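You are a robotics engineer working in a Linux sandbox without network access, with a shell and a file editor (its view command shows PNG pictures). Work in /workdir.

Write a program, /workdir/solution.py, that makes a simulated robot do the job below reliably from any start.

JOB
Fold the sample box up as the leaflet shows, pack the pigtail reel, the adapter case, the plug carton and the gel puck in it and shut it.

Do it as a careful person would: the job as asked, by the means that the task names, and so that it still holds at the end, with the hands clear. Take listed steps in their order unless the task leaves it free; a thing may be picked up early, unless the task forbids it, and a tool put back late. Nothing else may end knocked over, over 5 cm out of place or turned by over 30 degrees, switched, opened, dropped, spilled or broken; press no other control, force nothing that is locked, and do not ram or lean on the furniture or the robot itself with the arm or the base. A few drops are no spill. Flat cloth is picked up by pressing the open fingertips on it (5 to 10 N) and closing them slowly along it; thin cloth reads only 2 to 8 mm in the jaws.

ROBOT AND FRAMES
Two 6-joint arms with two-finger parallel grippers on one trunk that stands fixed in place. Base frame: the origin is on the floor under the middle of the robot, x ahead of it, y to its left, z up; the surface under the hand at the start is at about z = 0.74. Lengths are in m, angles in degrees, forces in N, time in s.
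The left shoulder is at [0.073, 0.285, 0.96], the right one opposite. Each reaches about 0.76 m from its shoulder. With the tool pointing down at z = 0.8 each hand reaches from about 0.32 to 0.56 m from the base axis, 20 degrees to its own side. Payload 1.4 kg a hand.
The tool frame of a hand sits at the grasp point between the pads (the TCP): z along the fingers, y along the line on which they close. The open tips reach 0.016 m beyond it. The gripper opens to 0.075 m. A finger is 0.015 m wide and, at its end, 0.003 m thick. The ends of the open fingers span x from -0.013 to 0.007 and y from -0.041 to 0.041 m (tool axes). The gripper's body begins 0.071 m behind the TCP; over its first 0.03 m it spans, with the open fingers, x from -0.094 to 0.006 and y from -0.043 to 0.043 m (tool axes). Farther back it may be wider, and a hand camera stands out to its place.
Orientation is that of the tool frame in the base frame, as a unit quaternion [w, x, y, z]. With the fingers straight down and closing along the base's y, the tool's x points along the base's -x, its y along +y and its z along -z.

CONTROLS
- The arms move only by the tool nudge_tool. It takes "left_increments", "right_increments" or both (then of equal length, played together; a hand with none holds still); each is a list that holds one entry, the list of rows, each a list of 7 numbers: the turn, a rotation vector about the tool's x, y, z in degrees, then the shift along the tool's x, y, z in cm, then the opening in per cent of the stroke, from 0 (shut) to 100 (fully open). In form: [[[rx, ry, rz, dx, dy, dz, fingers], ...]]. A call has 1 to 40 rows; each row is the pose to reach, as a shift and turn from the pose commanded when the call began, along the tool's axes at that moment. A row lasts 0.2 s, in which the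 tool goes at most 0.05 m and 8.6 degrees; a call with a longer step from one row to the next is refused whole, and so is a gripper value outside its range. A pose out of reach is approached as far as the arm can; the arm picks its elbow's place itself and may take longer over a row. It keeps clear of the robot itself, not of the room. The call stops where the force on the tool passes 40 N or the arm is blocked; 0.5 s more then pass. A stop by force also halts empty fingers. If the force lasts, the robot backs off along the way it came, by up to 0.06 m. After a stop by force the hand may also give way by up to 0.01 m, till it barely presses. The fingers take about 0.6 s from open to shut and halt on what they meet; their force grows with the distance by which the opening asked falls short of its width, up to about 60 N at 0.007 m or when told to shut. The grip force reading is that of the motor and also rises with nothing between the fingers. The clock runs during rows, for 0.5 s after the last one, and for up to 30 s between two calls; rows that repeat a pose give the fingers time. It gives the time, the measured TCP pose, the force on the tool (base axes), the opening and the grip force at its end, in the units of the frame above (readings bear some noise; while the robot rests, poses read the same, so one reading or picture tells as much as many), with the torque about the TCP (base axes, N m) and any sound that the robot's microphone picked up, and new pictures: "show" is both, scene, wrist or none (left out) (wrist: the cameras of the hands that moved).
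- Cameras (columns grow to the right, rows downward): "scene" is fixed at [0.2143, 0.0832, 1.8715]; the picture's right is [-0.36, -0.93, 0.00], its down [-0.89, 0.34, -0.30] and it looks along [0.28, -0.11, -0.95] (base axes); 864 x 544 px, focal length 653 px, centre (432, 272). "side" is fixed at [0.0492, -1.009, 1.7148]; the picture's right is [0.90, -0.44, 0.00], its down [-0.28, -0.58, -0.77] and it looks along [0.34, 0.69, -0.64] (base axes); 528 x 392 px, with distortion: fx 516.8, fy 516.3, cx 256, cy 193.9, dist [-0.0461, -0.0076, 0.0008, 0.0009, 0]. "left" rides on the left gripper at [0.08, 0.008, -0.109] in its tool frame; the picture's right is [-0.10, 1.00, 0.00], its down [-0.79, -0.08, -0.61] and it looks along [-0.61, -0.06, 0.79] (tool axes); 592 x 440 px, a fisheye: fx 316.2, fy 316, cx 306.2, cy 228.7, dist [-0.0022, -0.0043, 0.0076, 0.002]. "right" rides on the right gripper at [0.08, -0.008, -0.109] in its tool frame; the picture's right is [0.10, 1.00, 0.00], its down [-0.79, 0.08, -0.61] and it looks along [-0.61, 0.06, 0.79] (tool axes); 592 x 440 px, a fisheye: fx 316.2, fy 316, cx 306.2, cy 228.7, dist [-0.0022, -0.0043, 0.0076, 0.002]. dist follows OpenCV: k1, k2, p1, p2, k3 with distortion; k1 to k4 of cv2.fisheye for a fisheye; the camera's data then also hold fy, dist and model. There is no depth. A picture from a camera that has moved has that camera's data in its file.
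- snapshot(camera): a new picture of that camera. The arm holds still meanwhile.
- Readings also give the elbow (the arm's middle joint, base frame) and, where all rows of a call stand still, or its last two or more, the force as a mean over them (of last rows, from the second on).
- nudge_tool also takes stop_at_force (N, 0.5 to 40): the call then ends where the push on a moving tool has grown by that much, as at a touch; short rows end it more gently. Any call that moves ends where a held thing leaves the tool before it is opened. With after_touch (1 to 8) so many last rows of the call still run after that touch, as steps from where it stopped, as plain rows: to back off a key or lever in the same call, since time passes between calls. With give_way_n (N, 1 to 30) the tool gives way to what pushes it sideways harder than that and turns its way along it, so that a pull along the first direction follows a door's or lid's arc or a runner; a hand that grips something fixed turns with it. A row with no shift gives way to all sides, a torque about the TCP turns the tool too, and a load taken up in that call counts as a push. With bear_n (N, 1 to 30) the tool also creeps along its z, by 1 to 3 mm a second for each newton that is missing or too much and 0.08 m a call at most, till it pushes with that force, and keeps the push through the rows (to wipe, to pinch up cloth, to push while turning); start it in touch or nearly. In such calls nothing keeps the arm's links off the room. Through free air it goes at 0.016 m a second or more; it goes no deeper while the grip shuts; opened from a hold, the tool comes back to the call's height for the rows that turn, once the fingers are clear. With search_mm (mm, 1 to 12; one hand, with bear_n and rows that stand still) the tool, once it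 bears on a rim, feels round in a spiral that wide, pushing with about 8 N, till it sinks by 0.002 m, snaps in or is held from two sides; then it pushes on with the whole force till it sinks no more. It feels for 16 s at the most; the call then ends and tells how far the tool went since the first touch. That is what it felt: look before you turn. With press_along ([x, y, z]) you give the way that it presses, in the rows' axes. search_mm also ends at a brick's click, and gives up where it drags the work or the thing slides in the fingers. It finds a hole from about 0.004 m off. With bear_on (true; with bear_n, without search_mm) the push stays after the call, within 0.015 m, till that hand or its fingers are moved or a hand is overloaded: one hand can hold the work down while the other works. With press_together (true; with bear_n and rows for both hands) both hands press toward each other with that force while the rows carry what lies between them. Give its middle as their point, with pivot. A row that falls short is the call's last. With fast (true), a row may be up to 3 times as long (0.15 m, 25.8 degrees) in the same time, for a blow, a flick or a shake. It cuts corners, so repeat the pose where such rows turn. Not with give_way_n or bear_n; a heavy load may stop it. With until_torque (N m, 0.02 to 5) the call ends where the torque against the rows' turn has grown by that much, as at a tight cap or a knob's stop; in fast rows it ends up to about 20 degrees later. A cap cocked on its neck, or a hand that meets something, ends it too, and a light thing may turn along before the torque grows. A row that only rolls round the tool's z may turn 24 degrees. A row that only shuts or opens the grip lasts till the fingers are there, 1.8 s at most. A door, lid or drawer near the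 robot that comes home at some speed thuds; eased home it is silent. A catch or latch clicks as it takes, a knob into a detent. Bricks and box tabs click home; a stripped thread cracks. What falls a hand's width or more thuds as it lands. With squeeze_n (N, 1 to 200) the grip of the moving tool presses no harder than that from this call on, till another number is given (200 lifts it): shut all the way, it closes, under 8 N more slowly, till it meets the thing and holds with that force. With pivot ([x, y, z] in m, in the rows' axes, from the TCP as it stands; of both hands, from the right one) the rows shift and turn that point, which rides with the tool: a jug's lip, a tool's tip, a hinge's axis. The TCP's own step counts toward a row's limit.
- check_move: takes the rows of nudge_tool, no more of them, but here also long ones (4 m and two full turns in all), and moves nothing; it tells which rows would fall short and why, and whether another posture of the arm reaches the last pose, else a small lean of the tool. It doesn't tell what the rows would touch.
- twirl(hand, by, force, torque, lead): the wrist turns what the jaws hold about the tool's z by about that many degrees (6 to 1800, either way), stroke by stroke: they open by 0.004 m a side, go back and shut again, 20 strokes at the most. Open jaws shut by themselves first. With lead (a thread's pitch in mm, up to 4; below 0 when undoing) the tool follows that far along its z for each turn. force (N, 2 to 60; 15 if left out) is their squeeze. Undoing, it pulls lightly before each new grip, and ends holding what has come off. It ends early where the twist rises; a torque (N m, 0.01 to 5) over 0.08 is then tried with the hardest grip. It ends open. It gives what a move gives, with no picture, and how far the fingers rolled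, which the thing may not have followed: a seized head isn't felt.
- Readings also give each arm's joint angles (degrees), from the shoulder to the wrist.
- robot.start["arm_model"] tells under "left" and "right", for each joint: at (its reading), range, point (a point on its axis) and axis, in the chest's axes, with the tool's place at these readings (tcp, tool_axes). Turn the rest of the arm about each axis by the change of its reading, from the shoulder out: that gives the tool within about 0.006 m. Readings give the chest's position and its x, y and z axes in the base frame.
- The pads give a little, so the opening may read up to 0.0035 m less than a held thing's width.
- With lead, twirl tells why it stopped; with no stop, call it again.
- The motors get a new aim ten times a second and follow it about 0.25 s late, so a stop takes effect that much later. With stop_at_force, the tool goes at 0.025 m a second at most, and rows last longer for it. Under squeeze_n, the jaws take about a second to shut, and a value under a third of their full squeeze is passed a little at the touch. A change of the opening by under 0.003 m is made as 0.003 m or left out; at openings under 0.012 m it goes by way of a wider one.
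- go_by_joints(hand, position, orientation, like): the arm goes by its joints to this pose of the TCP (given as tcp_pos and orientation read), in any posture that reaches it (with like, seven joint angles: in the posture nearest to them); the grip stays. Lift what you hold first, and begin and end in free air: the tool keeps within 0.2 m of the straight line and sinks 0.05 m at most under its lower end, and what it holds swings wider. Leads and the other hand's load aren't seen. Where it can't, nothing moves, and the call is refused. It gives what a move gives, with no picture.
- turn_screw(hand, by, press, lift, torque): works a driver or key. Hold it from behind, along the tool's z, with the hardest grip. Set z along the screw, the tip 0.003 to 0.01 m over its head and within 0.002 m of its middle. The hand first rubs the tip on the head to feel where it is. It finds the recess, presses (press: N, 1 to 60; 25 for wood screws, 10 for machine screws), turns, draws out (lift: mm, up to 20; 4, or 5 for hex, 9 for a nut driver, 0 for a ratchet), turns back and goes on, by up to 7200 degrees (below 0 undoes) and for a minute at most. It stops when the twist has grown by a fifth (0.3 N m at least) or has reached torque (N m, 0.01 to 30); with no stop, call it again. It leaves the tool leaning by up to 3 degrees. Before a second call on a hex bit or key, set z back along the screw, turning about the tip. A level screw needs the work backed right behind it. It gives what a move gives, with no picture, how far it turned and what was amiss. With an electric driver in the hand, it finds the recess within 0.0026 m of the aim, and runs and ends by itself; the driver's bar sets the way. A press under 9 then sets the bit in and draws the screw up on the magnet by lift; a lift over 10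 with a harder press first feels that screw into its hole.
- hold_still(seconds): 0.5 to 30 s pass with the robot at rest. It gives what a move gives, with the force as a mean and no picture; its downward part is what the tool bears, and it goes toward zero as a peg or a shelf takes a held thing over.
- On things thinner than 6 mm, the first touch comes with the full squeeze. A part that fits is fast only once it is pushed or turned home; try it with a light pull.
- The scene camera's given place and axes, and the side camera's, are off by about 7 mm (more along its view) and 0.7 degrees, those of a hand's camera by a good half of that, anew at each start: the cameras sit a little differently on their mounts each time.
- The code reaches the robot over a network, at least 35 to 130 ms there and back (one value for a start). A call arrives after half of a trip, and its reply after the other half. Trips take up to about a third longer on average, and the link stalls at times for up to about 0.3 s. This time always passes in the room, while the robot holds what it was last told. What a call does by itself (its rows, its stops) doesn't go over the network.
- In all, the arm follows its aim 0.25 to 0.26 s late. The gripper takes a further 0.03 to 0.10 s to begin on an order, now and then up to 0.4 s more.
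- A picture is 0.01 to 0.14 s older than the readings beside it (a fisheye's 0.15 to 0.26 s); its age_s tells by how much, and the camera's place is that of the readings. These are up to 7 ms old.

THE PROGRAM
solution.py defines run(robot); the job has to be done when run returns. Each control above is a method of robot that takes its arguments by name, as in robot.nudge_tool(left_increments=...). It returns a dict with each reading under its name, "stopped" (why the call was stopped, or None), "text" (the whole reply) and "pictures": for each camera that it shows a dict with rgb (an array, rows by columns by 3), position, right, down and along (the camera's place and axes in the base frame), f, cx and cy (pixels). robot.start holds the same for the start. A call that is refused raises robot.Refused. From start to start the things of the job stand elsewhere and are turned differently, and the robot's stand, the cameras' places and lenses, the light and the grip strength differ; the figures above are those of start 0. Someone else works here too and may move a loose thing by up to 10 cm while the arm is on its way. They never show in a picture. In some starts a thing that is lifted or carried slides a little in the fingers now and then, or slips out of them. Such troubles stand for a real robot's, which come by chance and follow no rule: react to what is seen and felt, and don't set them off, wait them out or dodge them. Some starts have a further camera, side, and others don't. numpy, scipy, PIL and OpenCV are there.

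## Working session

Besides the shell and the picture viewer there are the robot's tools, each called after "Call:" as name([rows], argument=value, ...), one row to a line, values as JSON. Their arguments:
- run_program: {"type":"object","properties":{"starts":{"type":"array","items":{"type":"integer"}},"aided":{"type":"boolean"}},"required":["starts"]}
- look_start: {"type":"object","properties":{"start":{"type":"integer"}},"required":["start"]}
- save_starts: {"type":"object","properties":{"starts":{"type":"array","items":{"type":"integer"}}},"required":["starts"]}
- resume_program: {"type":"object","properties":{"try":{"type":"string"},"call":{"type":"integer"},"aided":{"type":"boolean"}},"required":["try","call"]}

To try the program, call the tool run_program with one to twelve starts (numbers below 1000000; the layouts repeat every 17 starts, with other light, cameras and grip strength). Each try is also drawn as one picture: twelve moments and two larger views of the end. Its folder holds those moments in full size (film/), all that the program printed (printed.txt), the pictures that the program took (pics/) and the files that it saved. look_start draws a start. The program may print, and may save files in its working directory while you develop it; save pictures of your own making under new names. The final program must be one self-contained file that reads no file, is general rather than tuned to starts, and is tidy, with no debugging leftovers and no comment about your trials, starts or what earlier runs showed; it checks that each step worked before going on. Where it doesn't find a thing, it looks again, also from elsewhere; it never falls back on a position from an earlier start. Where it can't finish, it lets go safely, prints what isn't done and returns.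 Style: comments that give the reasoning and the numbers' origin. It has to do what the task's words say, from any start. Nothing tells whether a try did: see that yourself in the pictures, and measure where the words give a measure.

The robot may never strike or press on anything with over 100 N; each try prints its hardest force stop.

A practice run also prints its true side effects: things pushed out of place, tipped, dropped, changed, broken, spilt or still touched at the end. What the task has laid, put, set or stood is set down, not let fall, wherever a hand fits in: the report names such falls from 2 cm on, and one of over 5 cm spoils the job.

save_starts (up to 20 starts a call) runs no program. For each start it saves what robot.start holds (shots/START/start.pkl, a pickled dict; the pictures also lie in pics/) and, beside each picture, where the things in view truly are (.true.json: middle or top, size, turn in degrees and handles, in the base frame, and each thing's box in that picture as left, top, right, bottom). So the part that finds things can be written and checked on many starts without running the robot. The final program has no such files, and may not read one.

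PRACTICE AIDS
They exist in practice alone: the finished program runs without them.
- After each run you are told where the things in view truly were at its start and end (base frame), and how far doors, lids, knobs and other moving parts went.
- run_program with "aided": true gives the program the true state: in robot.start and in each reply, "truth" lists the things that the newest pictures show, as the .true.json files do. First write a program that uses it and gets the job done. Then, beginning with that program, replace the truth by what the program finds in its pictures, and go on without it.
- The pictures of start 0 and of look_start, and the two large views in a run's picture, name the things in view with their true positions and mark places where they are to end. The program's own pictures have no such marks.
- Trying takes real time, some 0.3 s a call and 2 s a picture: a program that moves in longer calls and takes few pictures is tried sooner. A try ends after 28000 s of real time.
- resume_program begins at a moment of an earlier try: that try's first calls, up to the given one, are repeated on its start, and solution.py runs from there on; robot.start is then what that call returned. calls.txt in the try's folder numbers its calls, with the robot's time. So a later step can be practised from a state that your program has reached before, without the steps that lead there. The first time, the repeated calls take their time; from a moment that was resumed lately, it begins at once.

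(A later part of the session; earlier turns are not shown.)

```bash
cd /workdir; sed -n 1,420p src/e_fold.py
```

```text
# ---------------------------------------------------------------- pinching, holding and creasing

SET = 0.59  # a crease that is held bent for some seconds keeps this share of the angle
YIELD = 1.3  # N m per m of crease: the torque at which the card sets, from the wrist's readings
SIDE_OF = {"left": -1, "right": 1}  # the sign of the box's x at each hand's side, with the lid away from the robot

# Where the box is worked on, chosen from the arms' reach.
# With the lid away it lies at the first of two places, or as far towards the second as the leaflet's stand demands.
LID_AWAY = on_table(0.39, -0.035, -92), on_table(0.37, -0.07, -96)
LID_RIGHT = on_table(0.39, 0.03, 180)
LID_RAISED = on_table(0.43, 0.04, 183)
PACKING = on_table(0.41, 0.02, 232)


def spring(panel, angle, rest=0):
    """The torque that holds a crease at this angle. A new one yields at 14 degrees, an old one where it was bent to."""
    _, _, axis, outline = PANELS[panel]
    return YIELD * np.ptp(outline @ axis[:2]) * np.clip((angle - rest) / max(14, rest / SET - rest), 0, 1)


def press(rig, hand, point, force, lean=25):
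    """Holds the box down at a point of it with the shut fingers, which lean out of the other hand's way."""
    def target(option, height=0.0):
        pitch, flip = option
        z = turn(-pitch * Y) @ (-UP * cos(lean) - SIDE[hand] * Y * sin(lean))
        return tool(z, flip * X, apply(rig.estimate.box(), [*point, CARD + 0.001 + height]))

    way = easiest(hand, [(pitch, flip) for pitch in range(-10, 31, 5) for flip in (-1, 1)],
                  lambda o: [target(o), target(o, 0.04)], lambda o: abs(o[0]) / 5)
    park(rig, OTHER[hand])
    travel(rig, hand, target(way, 0.03), 0)
    home_in(rig, hand, lambda: target(way, 0.03), 0.006)
    rig.go(hand, Leg(target(way), step=0.007), Leg(target(way), push=-force * UP))
    rig.note(f"pressing {force} {way}", hand)


def let_up(rig, hand):
    rig.go(hand, Leg(rig.arms[hand].aimed_pose()))
    park(rig, hand)


def plan_pinch(hand, places, point, into, leans=range(-40, 41, 5)):
    """The grip on a panel, in the flat blank's frame, that the hand can keep through these places of it.

    The fingertips lie at `point`; the fingers run along `into`, leaning in the card's plane as little as may be."""
    def grip(option):
        z = turn(option[0] * UP) @ into
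        return tool(z, option[1] * np.cross(UP, z), np.array([*point, CARD / 2][:3]))

    options = [(lean, flip) for lean in leans for flip in (-1, 1)]
    return grip(easiest(hand, options, lambda o: [P @ grip(o) for P in places], lambda o: abs(o[0]) / 8))


def check_card(rig, hand):
    """The jaws read about 2 mm on one layer of card and 9 mm on the rolled front wall."""
    if not 0.0008 < rig.arms[hand].gap_read < 0.013:
        raise Trouble(f"the {hand} hand hasn't got the card")


def shut_on_card(rig, hand, leg):
    rig.go(hand, leg._replace(gap=0, wait=5), squeeze_n=200)
    rig.note("pinched", hand)
    check_card(rig, hand)


def pinch(rig, hand, panel, G, depth, gap=0.04, ahead=0):
    """Takes a standing panel over its edge; the hand may come turned `ahead` degrees into the fold."""
    def taken():
        return rig.place_of(panel, {panel: rig.angle(panel) + ahead}) @ G

    def astride(back=0.0):
        return shift(apply(rig.place_of(panel) @ G, TIP) - apply(taken(), TIP)) @ taken() @ shift(-back * UP)

    travel(rig, hand, astride(depth + 0.018), gap)
    home_in(rig, hand, lambda: astride(depth + 0.012), 0.003)
    rig.go(hand, Leg(astride(), step=0.01))
    shut_on_card(rig, hand, Leg(taken(), step=0.006))
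    rig.estimate.expect(panel, rig.angle(panel) + ahead, 4)


def follow_grip(rig, hand, panel, G):
    """The box slides with a pinch, so the hand's pose tells where it has got to."""
    check_card(rig, hand)
    T, grip = rig.arms[hand].pose(), frames(rig.estimate.angles())[panel] @ G
    B = on_table(0, 0, yaw_of(T @ inv(grip)))
    rig.estimate.put_box(shift(apply(T, TIP) - apply(B @ grip, TIP)) @ B, 6, 4)


def unhand(rig, hand, depth, gap=0.03):
    T = rig.arms[hand].aimed_pose()
    rig.go(hand, Leg(T, gap, wait=2), Leg(T @ shift(-(depth + 0.02) * UP), step=0.015), sliding=True)


def turning(T, place, crease, torque, down):
    """The leg to T that presses down and turns with this torque about a crease, whose panel is at `place`."""
    axis, push = place[:3, :3] @ PANELS[crease][2], -down * UP
    torque -= np.cross(apply(T, TIP) - apply(place, PANELS[crease][1]), push) @ axis
    return Leg(T, push=push, twist=torque * axis)


def bending(rig, G, crease, span=np.inf, panel=None):
    """Legs that hold a pinched panel with a crease at an angle.

    Where no other hand holds the box, the table takes the torque `span` from the crease, so the hand presses down."""
    def leg(angle, torque):
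        T = rig.place_of(panel or crease, {crease: angle}) @ G
        return turning(T, rig.place_of(crease, {crease: angle}), crease, torque, 2.5 + torque / span)

    return leg


def crease_over(rig, hand, crease, top, leg, back_to=None, **options):
    """Folds a crease to `top` with leg(angle, torque), waits for the card to set and follows it back."""
    before, rest = rig.rests.get(crease, 0), SET * top
    rig.go(hand, *[leg(a, spring(crease, a, before)) for a in np.arange(top, rig.angle(crease), -5)[::-1]],
           leg(top, spring(crease, top, rest)), **options)
    rig.call("hold_still", seconds=4)
    rig.note("held", hand)
    rig.go(hand, *[leg(a, spring(crease, a, rest)) for a in np.linspace(top, rest if back_to is None else back_to, 12)],
           **options)
    rig.rests[crease] = rest
    rig.estimate.expect(crease, rest if back_to is None else back_to, 5)


# ---------------------------------------------------------------- moving the box

def is_at(rig, goal):
    D = inv(goal) @ rig.estimate.box()
    return np.linalg.norm(D[:2, 3]) < 0.018 and abs(yaw_of(D)) < 4.5


# The middles of the ears and wings: a push on so small a panel meets the mat's friction right under the finger.
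SPOTS = [np.array([s * x, y, CARD]) for s in (-1, 1) for x, y in ((0.113, -0.098), (0.113, 0.096), (0.103, 0.2))]


def way_to(rig, goal):
    return [between(rig.estimate.box(), goal, t) for t in np.linspace(0, 1, 8)]


def stand_gap(rig, places, enough=0.015):
    """How near the flat blank comes to the leaflet's stand at these places."""
    rim = np.vstack([apply(B, RIM[1])[:, :2] for B in places])
    return min(enough, rig.stand.query(rim)[0].min())


def next_stroke(rig, goal):
    """A turn of over 60 degrees, or one that would brush the stand, is made about the blank's middle, off the stand."""
    yaw = yaw_of(rig.estimate.box())
    swing = wrap(yaw_of(goal) - yaw)
    if abs(swing) < 12 or abs(swing) < 60 and stand_gap(rig, way_to(rig, goal)[1:]) > 0.005:
        return goal
    yaw += swing / np.ceil(abs(swing) / 60)
    options = [on_table(0.42, y, yaw) @ shift(-0.063 * Y) for y in (-0.1, -0.115, -0.13, -0.145)]
    return max(options, key=lambda B: stand_gap(rig, way_to(rig, B)[1:]))


def slide_blank(rig, goal):
    """Draws the flat blank towards goal with both hands: fingers grip card (0.8) better than the mat does (0.5)."""
    def touching(hand, hold, B, height=0.001):
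        spot, pitch = hold
        place = apply(B, spot + height * UP)
        outward = unit((place - shoulder(hand)) * [1, 1, 0])
        return tool(outward * sin(pitch) - UP * cos(pitch) - 0.25 * SIDE[hand] * Y, -X - 0.3 * outward, place)

    def merit(hand, hold):
        return min(12, ease(hand, [touching(hand, hold, B, h) for B in ends for h in (0, 0.03)])) - abs(hold[1]) / 6

    def worth(pair):
        """The hands need 0.14 m beside each other."""
        apart = min((B[:3, :3] @ (pair["left"][0] - pair["right"][0]))[1] for B in ends)
        return min(merit(hand, pair[hand]) for hand in HANDS) + 10 * apart - 1000 * max(0, 0.14 - apart)

    goal = next_stroke(rig, goal)
    ends = rig.estimate.box(), goal
    lefts, rights = ([max(((spot, pitch) for pitch in range(-10, 50, 4)), key=lambda hold: merit(hand, hold))
                      for spot in SPOTS] for hand in HANDS)
    holds = max(({"left": left, "right": right} for left in lefts for right in rights), key=worth)
    for hand in HANDS:
        travel(rig, hand, touching(hand, holds[hand], rig.estimate.box(), 0.025), 0)
    for hand in HANDS:
        home_in(rig, hand, lambda: touching(hand, holds[hand], rig.estimate.box(), 0.025), 0.005)
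    start, drag = rig.estimate.box(), dict.fromkeys(HANDS, ZERO)
    aims = {hand: touching(hand, holds[hand], start) for hand in HANDS}
    rig.move({hand: [Leg(T, step=0.012), Leg(T, push=-10 * UP, wait=1)] for hand, T in aims.items()})
    # The mat's friction isn't known, so each hand adds to its pull by how far it trails: 0.2 N a millimetre.
    for t in np.r_[np.linspace(0, 1, 1 + steps_between(start, goal, 0.025, 10))[1:], [1] * 3]:
        aims = {hand: touching(hand, holds[hand], between(start, goal, t)) for hand in HANDS}
        rig.move({hand: [Leg(T, push=drag[hand] - 10 * UP, wait=1)] for hand, T in aims.items()})
        lags = {hand: (apply(T, TIP) - apply(rig.arms[hand].pose(), TIP)) * [1, 1, 0] for hand, T in aims.items()}
        if t == 1 and max(map(np.linalg.norm, lags.values())) < 0.005:
            break
        for hand in HANDS:
            drag[hand] = drag[hand] + 200 * lags[hand]
            drag[hand] *= min(1, 7 / np.linalg.norm(drag[hand]))
    rig.note("slid", *HANDS)
    rig.move({hand: [Leg(T, push=-6 * UP), Leg(T), Leg(shift(0.05 * UP) @ T)] for hand, T in aims.items()})
    rig.estimate.put_box(goal, 12, 4)


def take_wall(rig, hand, wall, places):
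    """Pinches the middle of a side or of the rolled front wall, in a way that suits these places of the box."""
    point, into = ((0, -0.098, 0.0049), Y) if wall == "front" else ((0.1115 * wall[1], 0), -wall[1] * X)
    G = plan_pinch(hand, [B @ frames(rig.estimate.angles())[wall] for B in places], point, into)
    pinch(rig, hand, wall, G, 0.025, 0.034)
    return G


def bring(rig, hand, wall, G, goal):
    """Draws the box to goal by a pinched wall."""
    grip = frames(rig.estimate.angles())[wall] @ G
    if not is_at(rig, goal):
        rig.go(hand, *[Leg(shift(0.006 * UP) @ B @ grip, step=0.012) for B in way_to(rig, goal)],
               Leg(goal @ grip, push=-UP, step=0.005))
        follow_grip(rig, hand, wall, G)


def place_box(rig, goal):
    """Brings the box to goal with the first hand that reaches a standing wall all the way."""
    if is_at(rig, goal):
        return
    sides = [("side", s) for s in (-1, 1) if rig.angle(("side", s)) > 55]
    walls = ["front"] if rig.angle("inner") > 85 else sides
    if not walls:
        slide_blank(rig, goal)
        survey(rig)
        return
    holds = [(hand, wall) for hand in HANDS for wall in walls]
    hand, wall = max(holds, key=lambda hold: wall_ease(rig, *hold, goal))
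    park(rig, OTHER[hand])
    G = take_wall(rig, hand, wall, way_to(rig, goal))
    bring(rig, hand, wall, G, goal)
    unhand(rig, hand, 0.025)
    rig.look(hand)


def wall_ease(rig, hand, wall, goal):
    """How easily an upright hand keeps hold of a wall on the box's way to goal."""
    middle, along = (-0.073 * Y, X) if wall == "front" else (0.0915 * wall[1] * X, Y)
    return max(ease(hand, [B @ tool(-UP, flip * along, middle + 0.022 * UP) for B in way_to(rig, goal)])
               for flip in (-1, 1))


# ---------------------------------------------------------------- the leaflet's steps 2 and 3: sides and ears

def ear_height(rig, s):
    return apply(rig.place_of(("ear", s, 1)), [0.1135 * s, 0.115, 0])[2] - TABLE


def raise_ear(rig, hand, force):
    """Gives the far ear a set, so that a finger can get under the flat blank.

    A finger stands on the table, pushes its pad against the ear's bevelled corner and lifts it by friction."""
    s = SIDE_OF[hand]
    ear, gap = ("ear", s, 1), 0.045
    corner, inward = np.array([s * 0.1296, 0.1156, 0.0007]), np.array([-0.89 * s, -0.45, 0])

    def leg(option, offset=ZERO, push=ZERO, angle=0, **more):
        lean, flip = option
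        z = (inward * sin(8) - UP * cos(8)) * cos(lean) + np.cross(UP, inward) * sin(lean)
        x = flip * np.cross(inward * cos(8) + UP * sin(8), z)
        point = finger(-np.sign(np.cross(z, x) @ inward), gap)
        B, F = rig.estimate.box(), frames({ear: angle})[ear]
        return Leg(B @ tool(z, x, apply(F, corner) + offset, point), gap, (B @ F)[:3, :3] @ push, 0.004, at=point,
                   **more)

    def fingertip():
        return apply(inv(rig.estimate.box()) @ rig.arms[hand].pose(), leg(way).at)

    way = easiest(hand, [(lean, flip) for lean in range(-24, 25, 3) for flip in (-1, 1)],
                  lambda o: [leg(o, angle=a).pose for a in (0, 50)], lambda o: abs(o[0]) / 3)
    travel(rig, hand, leg(way, 0.012 * (UP - inward)).pose, gap)
    home_in(rig, hand, lambda: leg(way, 0.012 * (UP - inward)).pose)
    rig.go(hand, leg(way, -0.01 * inward, -5 * UP, wait=2), leg(way, ZERO, 5 * inward - 4 * UP),
           leg(way, ZERO, (force + 1) * inward - 3 * UP, wait=2))
    rig.note("at the edge", hand)
    # The soft arm trails by a varying amount, so the lift goes on until the fingertip is high enough.
    for angles in ((4, 8, 16), (24,), (32,), (40,), (48,), (56,), (64,), (72,)):
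        rig.go(hand, *[leg(way, ZERO, force * inward + 1.5 * UP, a) for a in angles])
        lost = (fingertip() - corner)[0] * -s > 0.016
        if lost or fingertip()[2] > 0.031:
            break
    rig.note(f"lift {force} {angles[-1]} {np.round(1000 * fingertip())}", hand)
    if not lost:
        rig.call("hold_still", seconds=3)
    rig.go(hand, leg(way, -0.03 * inward + 0.02 * lost * UP, ZERO, angles[-1])._replace(step=0.01))
    rig.estimate.box_touched()
    rig.estimate.expect(ear, 20 * (not lost), 8)
    rig.look(hand, each(ear, 0, 50))


def get_under(rig, hand, G, slope):
    """Slips a finger under the raised ear and pinches it, which lifts the side to `slope`."""
    s = SIDE_OF[hand]
    side, ear = ("side", s), ("ear", s, 1)

    def under(back=0.0, up=0.0):
        """With the jaws 0.04 m open, the lower fingertip just clears the table."""
        offset = (back - 0.007 * sin(slope)) * s * X + (up + 0.007 * cos(slope)) * UP
        return shift(rig.estimate.box()[:3, :3] @ offset) @ rig.place_of(side, {side: slope}) @ G

    travel(rig, hand, under(0.04, 0.012), 0.04)
    home_in(rig, hand, lambda: under(0.035, 0.008))
    inward = -s * rig.estimate.box()[:3, 0]
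    rig.go(hand, Leg(under(0.03), push=-2 * UP, step=0.004), Leg(under(), push=3 * inward - UP, step=0.005))
    rig.note("under", hand)
    rig.estimate.expect(ear, 0, 5)
    shut_on_card(rig, hand, bending(rig, G, side, 0.16, ear)(slope, spring(side, slope)))
    rig.estimate.expect(side, slope, 4)


def fold_side(rig, hand):
    """The side is turned by its far ear, whose crease is stiff that way, as far as the wrist goes."""
    s = SIDE_OF[hand]
    side, ear, slope, top = ("side", s), ("ear", s, 1), 35, 132
    place_box(rig, rig.lid_away)
    G = plan_pinch(hand, [rig.place_of(side, {side: a}) for a in (slope, 90, top)], (0.1135 * s, 0.103), -s * X)
    if rig.angle(side) > slope:
        pinch(rig, hand, ear, G, 0.021)
    else:
        press(rig, OTHER[hand], (-0.04 * s, 0.03), 18)
        for force in (8, 11, 13):
            if ear_height(rig, s) < 0.009:
                raise_ear(rig, hand, force)
        if ear_height(rig, s) < 0.009:
            raise Trouble("the ear won't come off the table")
        get_under(rig, hand, G, slope)
        let_up(rig, OTHER[hand])
    crease_over(rig, hand, side, top, bending(rig, G, side, 0.16, ear))
    follow_grip(rig, hand, ear, G)
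    rig.estimate.expect(ear, 8, 8)
    unhand(rig, hand, 0.021, 0.04)


def lay_over(rig, hand):
    """Presses the side farther over with a fingertip, so that it comes to stand upright by itself.

    On a side that leans out, the ears stand too high for the front wall to roll over them. Each push starts
    from where the finger has got to; one that ran ahead of the soft arm would slide down and lose its lever.
    From 135 degrees on the ears meet the flat walls and are bent back, so it goes only a little farther."""
    def leg(angle, force=0.0, clear=0.0):
        P = rig.place_of(side, {side: angle})
        T = tool(turn(-10 * Y) @ -UP, -X, apply(P, [0.1265 * s, 0, -0.003 - clear]))
        return Leg(T, 0, force * P[:3, 2], 0.01)

    def reached():
        """The fingertip trails the card's middle by 2 mm, which is 3 degrees."""
        x, _, z = apply(inv(rig.estimate.box()) @ rig.arms[hand].pose(), TIP)
        return np.degrees(np.arctan2(z - CARD / 2, s * x - 0.0915)) + 3

    s = SIDE_OF[hand]
    side, force, top = ("side", s), 3, 143
    travel(rig, hand, leg(rig.angle(side), clear=0.02).pose, 0)
    home_in(rig, hand, lambda: leg(rig.angle(side), clear=0.016).pose, 0.003)
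    angle = rig.angle(side)
    while angle < top and force < 12:
        rig.go(hand, leg(min(top + 6, angle + 12), force))
        before, angle = angle, reached()
        force += angle < before + 5
    rig.call("hold_still", seconds=4)
    rig.note(f"over {angle:.0f} {force}", hand)
    # Straight up, since the edge slips past a finger that follows it back, which then drags the side outward.
    rig.go(hand, leg(angle), Leg(shift(0.055 * UP) @ leg(angle).pose, step=0.008))
    rig.estimate.expect(side, max(rig.angle(side), SET * angle), 5)
    rig.estimate.box_touched()
    rig.look(hand, each(side, 65, 105), *[each(("ear", s, end), -40, 20) for end in (-1, 1)])
    rig.note("laid over", hand)


def fold_ear(rig, hand, end):
    """At the near ear the wrist can't roll all the way, so the hand comes already turned into the fold.

    It leans towards the crease, which keeps it 3 cm off the hand that holds the box down.
    An ear that springs back to less than 80 degrees stands out over the next wall's crease and jams it."""
    s, top = SIDE_OF[hand], 141
    ear = ("ear", s, end)
    ahead = max(0, 40 - rig.angle(ear)) * (end < 0)
    G = plan_pinch(hand, [rig.place_of(ear, {ear: a}) for a in np.linspace(rig.angle(ear) + ahead, top, 6)],
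                   (0.1135 * s, 0.105 * end), end * Y * sin(15) - s * X * cos(15), range(-9, 10, 3))
    pinch(rig, hand, ear, G, 0.021, 0.05, ahead)
    crease_over(rig, hand, ear, top, bending(rig, G, ear))
    check_card(rig, hand)
    rig.estimate.box_touched()
    unhand(rig, hand, 0.021)
    rig.look(hand)


def fold_ears(rig, hand):
    """The side lifts the box against the hand that holds it down, so that one presses lightly until the ears' turn."""
    s = SIDE_OF[hand]
    place_box(rig, rig.lid_away)
    press(rig, OTHER[hand], (-0.04 * s, 0), 9, 29)
    for _ in range(2):
        if rig.angle(("side", s)) < 81 and max(rig.angle(("ear", s, end)) for end in (-1, 1)) < 55:
            lay_over(rig, hand)
    rig.go(OTHER[hand], Leg(rig.arms[OTHER[hand]].aimed_pose(), push=-16 * UP))
    for end in (1, -1):
        if rig.angle(("ear", s, end)) < 70:
            fold_ear(rig, hand, end)
    let_up(rig, OTHER[hand])


# ---------------------------------------------------------------- steps 4 and 5: the front wall

def tilted(rig, angle):
    """The box with its front lifted, resting on the end of the flat lid."""
    return rig.estimate.box() @ about(0.3 * Y, -angle * X)


def take_front(rig, G):
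    """The right hand tilts the box, so that the left one can take the flat front wall."""
    held = take_wall(rig, "right", ("side", 1), [tilted(rig, 0), tilted(rig, 15)])
    grip = frames(rig.estimate.angles())["side", 1] @ held
    rig.go("right", *[Leg(tilted(rig, a) @ grip) for a in (3, 7, 11, 15)])
    try:
        T = rig.arms["right"].pose() @ inv(grip) @ frames(rig.estimate.angles())["front"] @ G
        travel(rig, "left", T @ shift(-0.085 * UP), 0.06)
        check_card(rig, "right")
        rig.go("left", Leg(T, step=0.015))
```

```bash
cd /workdir; sed -n 421,820p src/e_fold.py
```

```text
        shut_on_card(rig, "left", Leg(T))
    except Trouble:
        let_go(rig, ["left"])
        rig.go("right", Leg(tilted(rig, 0) @ grip, step=0.012))
        raise
    unhand(rig, "right", 0.025, 0.04)
    park(rig, "right")
    rig.go("left", bending(rig, G, "front", 0.15)(30, spring("front", 30))._replace(step=0.012))
    rig.estimate.expect("front", 30, 4)


def raise_front(rig):
    top = 94  # the ears stop the wall at 92 degrees
    place_box(rig, LID_RIGHT)
    park(rig, "left")
    places = [rig.place_of("front", {"front": a}) for a in (30, 60, top)] + [tilted(rig, 15)]
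    # The fingers flare to one side, and have to pass between the ears.
    G = plan_pinch("left", places, (0, -0.109), Y, range(-10, 11, 5)) @ shift(0.008 * X)
    if rig.angle("front") < 22:
        take_front(rig, G)
    else:
        pinch(rig, "left", "front", G, 0.065)
    crease_over(rig, "left", "front", top, bending(rig, G, "front", 0.15))
    follow_grip(rig, "left", "front", G)
    unhand(rig, "left", 0.065, 0.04)


def curl_front(rig):
    """Of two creases in a row only one ever yields, since it grows softer as it does.

    The fingertips lie on the narrow top strip, so that the top crease is the one; the grip is light, so
    that a card taken too deep slides out as far as it must."""
    def angles(roll):
        return {"front": np.interp(roll, (0, 20), (51, 45)), "top": roll}

    def leg(roll, torque):
        """A push straight down on the top crease keeps that torque off the front wall's foot."""
        T = rig.place_of("inner", angles(roll)) @ G
        return turning(T, rig.place_of("top", angles(roll)), "top", torque, 1 + 15 * torque)

    top = 92
    place_box(rig, LID_RIGHT)
    G = plan_pinch("left", [rig.place_of("inner", angles(roll)) for roll in (0, top / 2, top)],
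                   (0, -0.1225), Y, range(-20, 21, 5))
    pinch(rig, "left", "top", G, 0.052)
    crease_over(rig, "left", "top", top, leg, squeeze_n=25, sliding=True)
    rig.estimate.expect("front", 45, 8)
    follow_grip(rig, "left", "inner", G)
    unhand(rig, "left", 0.052, 0.04)


def from_front(rig, tilt, outer, width, push=(0, 0), **more):
    """The left hand's leg with its outer fingertip at a point of the box and the inner one `width` from it.

    The hand leans out over the front wall by `tilt`, and the fingers push inward and upward."""
    B, z = rig.estimate.box(), Y * sin(tilt) - UP * cos(tilt)
    T = B @ tool(z, X, outer + width / 2 * np.cross(X, z))
    return Leg(T, width, B[:3, :3] @ np.array([0, *push]), 0.008)._replace(**more)


def astride_front(rig, tilt, width, height, push=(0, 0), front=90, clear=0.0, **more):
    """The outer fingertip is on the front wall, at a height over its foot."""
    outer = apply(frames({"front": front})["front"], [0, -0.0765 - height, -clear])
    return from_front(rig, tilt, outer, width, push, **more)


# Tilt, width, height and push that keep the inner fingertip some 30 mm down the inner wall, while first the
# top crease and then the inner one fold over the ears. The pushes are the creases' own.
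ROLL = ((58, 0.048, 0.03, (5, -1)), (46, 0.048, 0.028, (4, -4)), (34, 0.046, 0.025, (3, -6)),
        (23, 0.043, 0.022, (2, -8)), (13, 0.04, 0.018, (2, -9)), (4, 0.033, 0.015, (3, -7)),
        (-2, 0.026, 0.014, (4, -3)))
# The creases' angles once the tabs are in, from where the slots lie.
LOCKED = {"front": 89.5, "top": 82, "inner": 98, ("side", -1): 89, ("side", 1): 89, ("ear", -1, -1): 90,
          ("ear", 1, -1): 90}


def roll_front(rig):
    """With the jaws wide open, one finger first gets under the sloping front wall and stands it up.

    It comes in lengthwise, since from above it would catch on the curl. The jaws close with the hand
    lying so flat and high that the other finger passes 0.01 m over the inner wall's edge."""
    def before():
        return astride_front(rig, 62, STROKE, 0.031, front=np.clip(rig.angle("front"), 30, 60), clear=0.012).pose

    place_box(rig, LID_RIGHT)
    press(rig, "right", (0, 0.06), 22, 35)
    travel(rig, "left", before() @ shift(-0.045 * UP), STROKE)
    home_in(rig, "left", lambda: before() @ shift(-0.045 * UP), 0.005)
    rig.go("left", Leg(before(), step=0.01))
    home_in(rig, "left", before, 0.003)
    rig.go("left", astride_front(rig, 62, STROKE, 0.031, (3, 2), front=65, wait=2),
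           astride_front(rig, 64, STROKE, 0.031, (5, 2), front=80),
           astride_front(rig, 66, STROKE, 0.031, (6, 1), wait=2))
    rig.note("roll stand", "left")
    rig.go("left", *[astride_front(rig, 66, width, 0.031, (6, 0)) for width in (0.068, 0.061, 0.054, 0.047)],
           sliding=True, squeeze_n=25)
    rig.note("roll close", "left")
    for stage in ROLL:
        rig.go("left", astride_front(rig, *stage, wait=2), sliding=True, squeeze_n=25)
        rig.note(f"roll {stage[0]}", "left")
        if rig.reply["left_finger_force"] > 13:  # twice what the creases take
            raise Trouble("a finger has met the inner wall's edge")
    if rig.arms["left"].pose()[2, 3] - rig.arms["left"].aimed_pose()[2, 3] > 0.014:
        raise Trouble("the inner wall doesn't get past the ears")
    seat_tabs(rig)
    let_up(rig, "right")


def tabs_home(rig):
    """Nothing else in this job clicks."""
    return rig.clicks >= 2


def seat_tabs(rig):
    """The tabs scrape over the base to their slots and click in when the inner wall is drawn down by 1 mm.

    Rolling the shut hand moves one pad against the other: outward it lifts the inner wall, so that the
    tabs don't jam on the way, and inward it draws that wall down."""
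    def squeeze(tilt, width, force, down=1, wait=4):
        leg = astride_front(rig, tilt, width, 0.014, (2, -down), gap=0, wait=wait)
        rig.go("left", leg, sliding=True, squeeze_n=force)

    squeeze(2, 0.018, 40)
    for force in (30, 40, 50):
        squeeze(6, 0.012, 40)
        squeeze(6, 0.01, 200, wait=8)
        squeeze(-2, 0.01, force)
        rig.note("squeezed", "left")
        if not 0.006 < rig.arms["left"].gap_read < 0.015:
            raise Trouble("the two walls don't lie flat between the fingers")
        for tilt, down in ((-8, 8), (-14, 12), (-19, 16), (-24, 20)):
            if not tabs_home(rig):
                squeeze(tilt, 0.012, force, down)
                rig.note(f"dragged {tilt}", "left")
        rig.go("left", astride_front(rig, 0, 0.01, 0.014, (0, -3), gap=0), sliding=True, squeeze_n=10)
        if tabs_home(rig):
            break
    else:
        raise Trouble("the tabs haven't clicked into their slots")
    for crease, angle in LOCKED.items():
        rig.estimate.expect(crease, angle, 1)
    rig.estimate.box_touched()
    unhand(rig, "left", 0.035)


# ---------------------------------------------------------------- steps 6 and 7: back wall, wings and flap

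def raise_back(rig):
    """The tray is tipped over the back wall, which stays flat on the table, as far as the arm reaches."""
    def tipped(angle):
        return rig.estimate.box() @ about(PANELS["back"][1], -angle * X)

    def leg(angle, torque):
        """Pressed down so hard, the back wall bears the torque within its own height and spares the lid's crease."""
        return turning(tipped(angle) @ grip, rig.estimate.box(), "back", -torque, 3 + 15 * torque)

    top = 86
    place_box(rig, LID_RIGHT)
    park(rig, "left")
    G = take_wall(rig, "right", "front", [tipped(a) for a in (0, 45, top)])
    grip = frames(rig.estimate.angles())["front"] @ G
    rig.estimate.expect("back", 0, 1)
    crease_over(rig, "right", "back", top, leg, back_to=0)
    follow_grip(rig, "right", "front", G)
    rig.estimate.expect("back", 36, 6)
    unhand(rig, "right", 0.025)


def leaning(x, y, yaw, tilt):
    """A place of the box with its back lifted off the table."""
    return on_table(x, y, yaw) @ about(-0.078 * Y, tilt * X)


# How the left hand offers each wing to the right one, whose wrist then has room for the whole fold.
OFFERED = {-1: leaning(0.42, 0.02, 130, 12), 1: leaning(0.46, -0.01, 152, 16)}


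def fold_wing(rig, s):
    """The right hand takes the wing from its far end, where its body passes over the lid."""
    wing, top = ("wing", s), 150

    def grip(slant):
        return tool(-Y * cos(slant) - s * X * sin(slant), -s * X, np.array([0.116 * s, 0.231, CARD / 2]))

    def leg(angle, torque):
        P = rig.place_of(wing, {wing: angle})
        return turning(P @ G, P, wing, torque, 0)

    G = grip(easiest("right", range(10, 31, 5), cost=lambda slant: -slant / 4, poses_of=lambda slant: [
        rig.place_of(wing, {wing: a}) @ grip(slant) for a in np.linspace(rig.angle(wing), top, 7)]))
    pinch(rig, "right", wing, G, 0.022)
    crease_over(rig, "right", wing, top, leg)
    check_card(rig, "right")
    unhand(rig, "right", 0.06)


def fold_flap(rig):
    """The flap is left springy, since only its rub on the front wall holds the lid shut."""
    def place(angle):
        """Towards the end the arm has to bear the lid down a little."""
        return rig.place_of("flap", {"flap": angle, "back": rig.angle("back") - np.interp(angle, (50, top), (0, 10))})

    def leg(angle, torque):
        return turning(place(angle) @ G, place(angle), "flap", torque, 0)

    top = 100
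    G = plan_pinch("right", [place(a) for a in np.linspace(rig.angle("flap"), top, 4)], (0, 0.279), -Y)
    pinch(rig, "right", "flap", G, 0.024)
    crease_over(rig, "right", "flap", top, leg)
    check_card(rig, "right")
    unhand(rig, "right", 0.025)


def wing_done(rig, s):
    return rig.angle(("wing", s)) > 80


def flap_done(rig):
    return rig.angle("flap") > 42


def fold_lid_edges(rig):
    """The left hand holds the box by its front wall all the while, and leaves it ready for packing."""
    def offer(B):
        rig.go("left", Leg(B @ grip, push=-3 * UP, step=0.008))
        check_card(rig, "left")
        rig.estimate.put_box(rig.arms["left"].pose() @ inv(grip), 4, 2, lying=False)
        for crease in ("back", "lid"):
            rig.estimate.expect(crease, rig.angle(crease), 3)
        rig.look("left")

    park(rig, "right")
    G = take_wall(rig, "left", "front", [rig.estimate.box(), *OFFERED.values(), LID_RAISED, PACKING])
    grip = frames(rig.estimate.angles())["front"] @ G
    try:
        for s in (-1, 1):
            if not wing_done(rig, s):
                offer(OFFERED[s])
                fold_wing(rig, s)
        if not flap_done(rig):
            offer(LID_RAISED)
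            fold_flap(rig)
    except Trouble:
        let_go(rig, ["right"])
        rig.go("left", Leg(LID_RAISED @ grip, step=0.008))
        raise
    finally:
        park(rig, "right")
    offer(LID_RAISED)
    bring(rig, "left", "front", G, PACKING)
    unhand(rig, "left", 0.025)


# ---------------------------------------------------------------- step 8: the lid

def rise(rig):
    """The angle by which the lid stands open."""
    return 180 - rig.angle("back") - rig.angle("lid")


def from_behind(rig, tilt, upper, gap, push=ZERO, **more):
    """The right hand's leg with its upper fingertip at a point of the box, leaning back by `tilt`.

    The flatter the hand lies, the more it has to point away from the robot for the wrist's sake."""
    B, R = rig.estimate.box(), turn(-np.interp(tilt, (35, 70), (8, 40)) * UP)
    z = turn(np.interp(tilt, (35, 70), (8, 0)) * Y) @ R @ (-Y * sin(tilt) - UP * cos(tilt))
    T = B @ tool(z, R @ X, upper, finger(1, gap))
    return Leg(T, gap, B[:3, :3] @ push, 0.012, at=finger(1, gap))._replace(**more)


def under_lid(rig, back, lid, tilt, gap=0.0, force=0.0, along=0.055, clear=0.0, **more):
    """The upper fingertip pushes on the lid's outside, so far along from its hinge."""
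    F = frames({"back": back, "lid": lid})["lid"]
    return from_behind(rig, tilt, apply(F, [0, 0.1213 + along, -0.001 - clear]), gap, force * F[:3, 2], **more)


def brace(rig, force=0.0, clear=0.0, height=0.034, **more):
    """The right hand's shut fingers back the box up."""
    return from_behind(rig, 35, np.array([0, 0.083 + clear, height]), 0, -force * Y, **more)


def cradle(rig, rising, flap, push=(0, 0), clear=0.0, back=86, **more):
    """The left hand has the lid's front corner between its fingertips, one on the lid, one 26 mm down the flap."""
    F, tilt = frames({"back": back, "lid": 180 - back - rising, "flap": flap}), np.clip(56 - rising, 10, 35)
    outer, normal = apply(F["flap"], [0, 0.2905, -clear]), F["lid"][:3, 2]
    width = (apply(F["lid"], [0, 0.26, -clear]) - outer) @ normal / ((Y * cos(tilt) + UP * sin(tilt)) @ normal)
    return from_front(rig, tilt, outer, width, push, step=0.006)._replace(**more)


def on_lid(rig, rising, tilt, width, push=(0, 0), **more):
    """The left hand's inner fingertip bears on the lid, 20 mm from its front edge."""
    inner = apply(frames({"back": 86, "lid": 94 - rising})["lid"], [0, 0.2445, 0])
    return from_front(rig, tilt, inner - width * (Y * cos(tilt) + UP * sin(tilt)), width, push, **more)


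def swing_lid(rig):
    """The right hand brings the lid over until its wings have slid in behind the sides.

    The left one holds the front wall down, and then only backs it up, out of the flap's way."""
    back, lid = rig.angle("back"), rig.angle("lid")
    park(rig, "right")
    G = take_wall(rig, "left", "front", way_to(rig, LID_RAISED))
    bring(rig, "left", "front", G, LID_RAISED)
    rig.go("left", Leg(rig.arms["left"].aimed_pose(), push=-6 * UP))
    rig.look("left")
    if back + lid < 60:
        travel(rig, "right", under_lid(rig, back, lid, 70, along=0.17, clear=0.03).pose, 0)
        rig.go("right", under_lid(rig, back, lid, 70, along=0.1, clear=0.015),
               under_lid(rig, back + 12, lid, 70, along=0.075, clear=0.006), under_lid(rig, 62, lid + 2, 68, 0, 1.5),
               under_lid(rig, 75, lid + 5, 66, 0.01, 2))
    else:
        travel(rig, "right", under_lid(rig, back, lid, 66, clear=0.04).pose, 0)
        rig.go("right", under_lid(rig, back, lid, 66))
    rig.go("right", under_lid(rig, 91, max(10, lid - 10), 63, 0.025, 3), under_lid(rig, 92, 26, 56, 0.04, 4))
    rig.note("lid up", "right")
    rig.go("left", astride_front(rig, 0, 0.01, 0.022, gap=0), astride_front(rig, 0, 0.03, 0.03, (3, 0), wait=1),
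           astride_front(rig, 25, 0.033, 0.033, (3, 0)), astride_front(rig, 55, 0.035, 0.036, (3, 0)),
           astride_front(rig, 55, 0.018, 0.036, (3, 0)), sliding=True)
    for lid, tilt, gap in ((40, 48, 0.05), (50, 42, 0.055), (58, 37, 0.058), (65, 33, 0.06)):
        rig.go("right", under_lid(rig, 91, lid, tilt, gap, 4, wait=1), sliding=True)
        rig.note(f"lid {lid}", "right")
    rig.go("right", under_lid(rig, 90, 63, 34, 0.06, 2), sliding=True)
    rig.go("left", astride_front(rig, 55, 0.018, 0.036, clear=0.045), astride_front(rig, 45, 0.03, 0.1, clear=0.045),
           sliding=True)
    rig.estimate.expect("back", 89, 3)
    rig.estimate.expect("lid", 66, 5)
    rig.estimate.box_touched(4, 2)
    rig.look("left", each("lid", 35, 85))


def tuck_flap(rig):
    """The left hand folds the flap in past the front wall and lowers the lid, while the right one backs the box up."""
    def near():
        return cradle(rig, rise(rig), rig.angle("flap"), clear=0.008, back=rig.angle("back"))

    def backed(leg, force):
        rig.move({"left": [leg._replace(wait=2)], "right": [brace(rig, force, wait=2)]}, sliding=True)
        rig.note("tuck", "left", "right")

    rig.go("left", near()._replace(pose=shift(0.02 * UP) @ near().pose, step=0.015), near())
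    home_in(rig, "left", lambda: near().pose)
    flap = rig.angle("flap")
    rig.go("left", cradle(rig, rise(rig), flap + 8, (1, -1), back=rig.angle("back")),
           cradle(rig, 22, flap + 10, (1, -2)), sliding=True)
    away = shift(0.02 * UP + 0.03 * rig.estimate.box()[:3, 1]) @ rig.arms["right"].aimed_pose()
    rig.go("right", Leg(rig.arms["right"].aimed_pose()), Leg(away), brace(rig, 0, 0.02, 0.07), brace(rig, 0, 0.01),
           brace(rig, 1), sliding=True)
    backed(cradle(rig, 22, 80, (2.5, -2)), 1.5)
    backed(cradle(rig, 22, 100, (4, -1.5)), 3)
    for crease, angle, spread in (("back", 86, 3), ("lid", 72, 4), ("flap", 100, 10)):
        rig.estimate.expect(crease, angle, spread)
    rig.estimate.box_touched(4, 2)
    rig.look("left")
    # The flap's edge clears the front wall from 97 degrees on, and is behind it from a rise of 13 degrees down.
    backed(cradle(rig, 21, 110, (4, -1.5)), 3)
    backed(cradle(rig, 15, 108, (4, -2)), 3)
    # The hand rolls, so that the outer fingertip stays 12 mm over the front wall and can't hook into it.
    backed(on_lid(rig, 10, 24, 0.026, (3, -3)), 3)
    backed(on_lid(rig, 6, 6, 0.027, (1, -4)), 1)
    backed(on_lid(rig, 2, -12, 0.028, (0, -4)), 0)
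    rig.move({"left": [on_lid(rig, 2, -12, 0.028), on_lid(rig, 22, 0, 0.028)],
              "right": [brace(rig, 0, 0.01), brace(rig, 0, 0.04, 0.06)]}, sliding=True)
    for crease, angle in (("back", 86), ("lid", 88), ("flap", 88)):
        rig.estimate.expect(crease, angle, 3)
    rig.estimate.box_touched(4, 2)
    rig.look("left", each("lid", 44, 94))


def press_lid(rig):
    """Presses harder and harder until the lid lies level with the walls, where the flap stands on the base."""
    park(rig, "right")
    travel(rig, "left", on_lid(rig, rise(rig) + 12, 8, 0).pose, 0)
    home_in(rig, "left", lambda: on_lid(rig, rise(rig) + 12, 8, 0).pose, 0.004)
    for down in (4, 6, 9, 12):
        leg = on_lid(rig, 0, 8, 0, (0, -down), wait=3)
        rig.go("left", leg)
        if rig.arms["left"].pose()[2, 3] < leg.pose[2, 3] - 0.001:
            break
    rig.call("hold_still", seconds=4)
    rig.note(f"shut {down}", "left")
    sunk = rig.arms["left"].pose()[2, 3] < leg.pose[2, 3] + 0.005
    rig.go("left", on_lid(rig, 0, 8, 0), on_lid(rig, 15, 8, 0))
    if not sunk:
        raise Trouble("the lid won't go down")
    for crease, angle in (("back", 86), ("lid", 94), ("flap", 85)):
        rig.estimate.expect(crease, angle, 1.5)


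def shut_lid(rig):
    """Takes the lid on from wherever it stands; below 13 degrees only a tucked flap can be holding it."""
    if rise(rig) > 55:
        swing_lid(rig)
    elif rise(rig) > 13:
        travel(rig, "right", brace(rig, 0, 0.02, 0.07).pose, 0)
        travel(rig, "left", shift(0.03 * UP) @ cradle(rig, rise(rig), rig.angle("flap"), clear=0.008).pose)
    if rise(rig) > 13:
        tuck_flap(rig)
    if rise(rig) > 13:
        raise Trouble("the flap hasn't stayed in")
    press_lid(rig)
```

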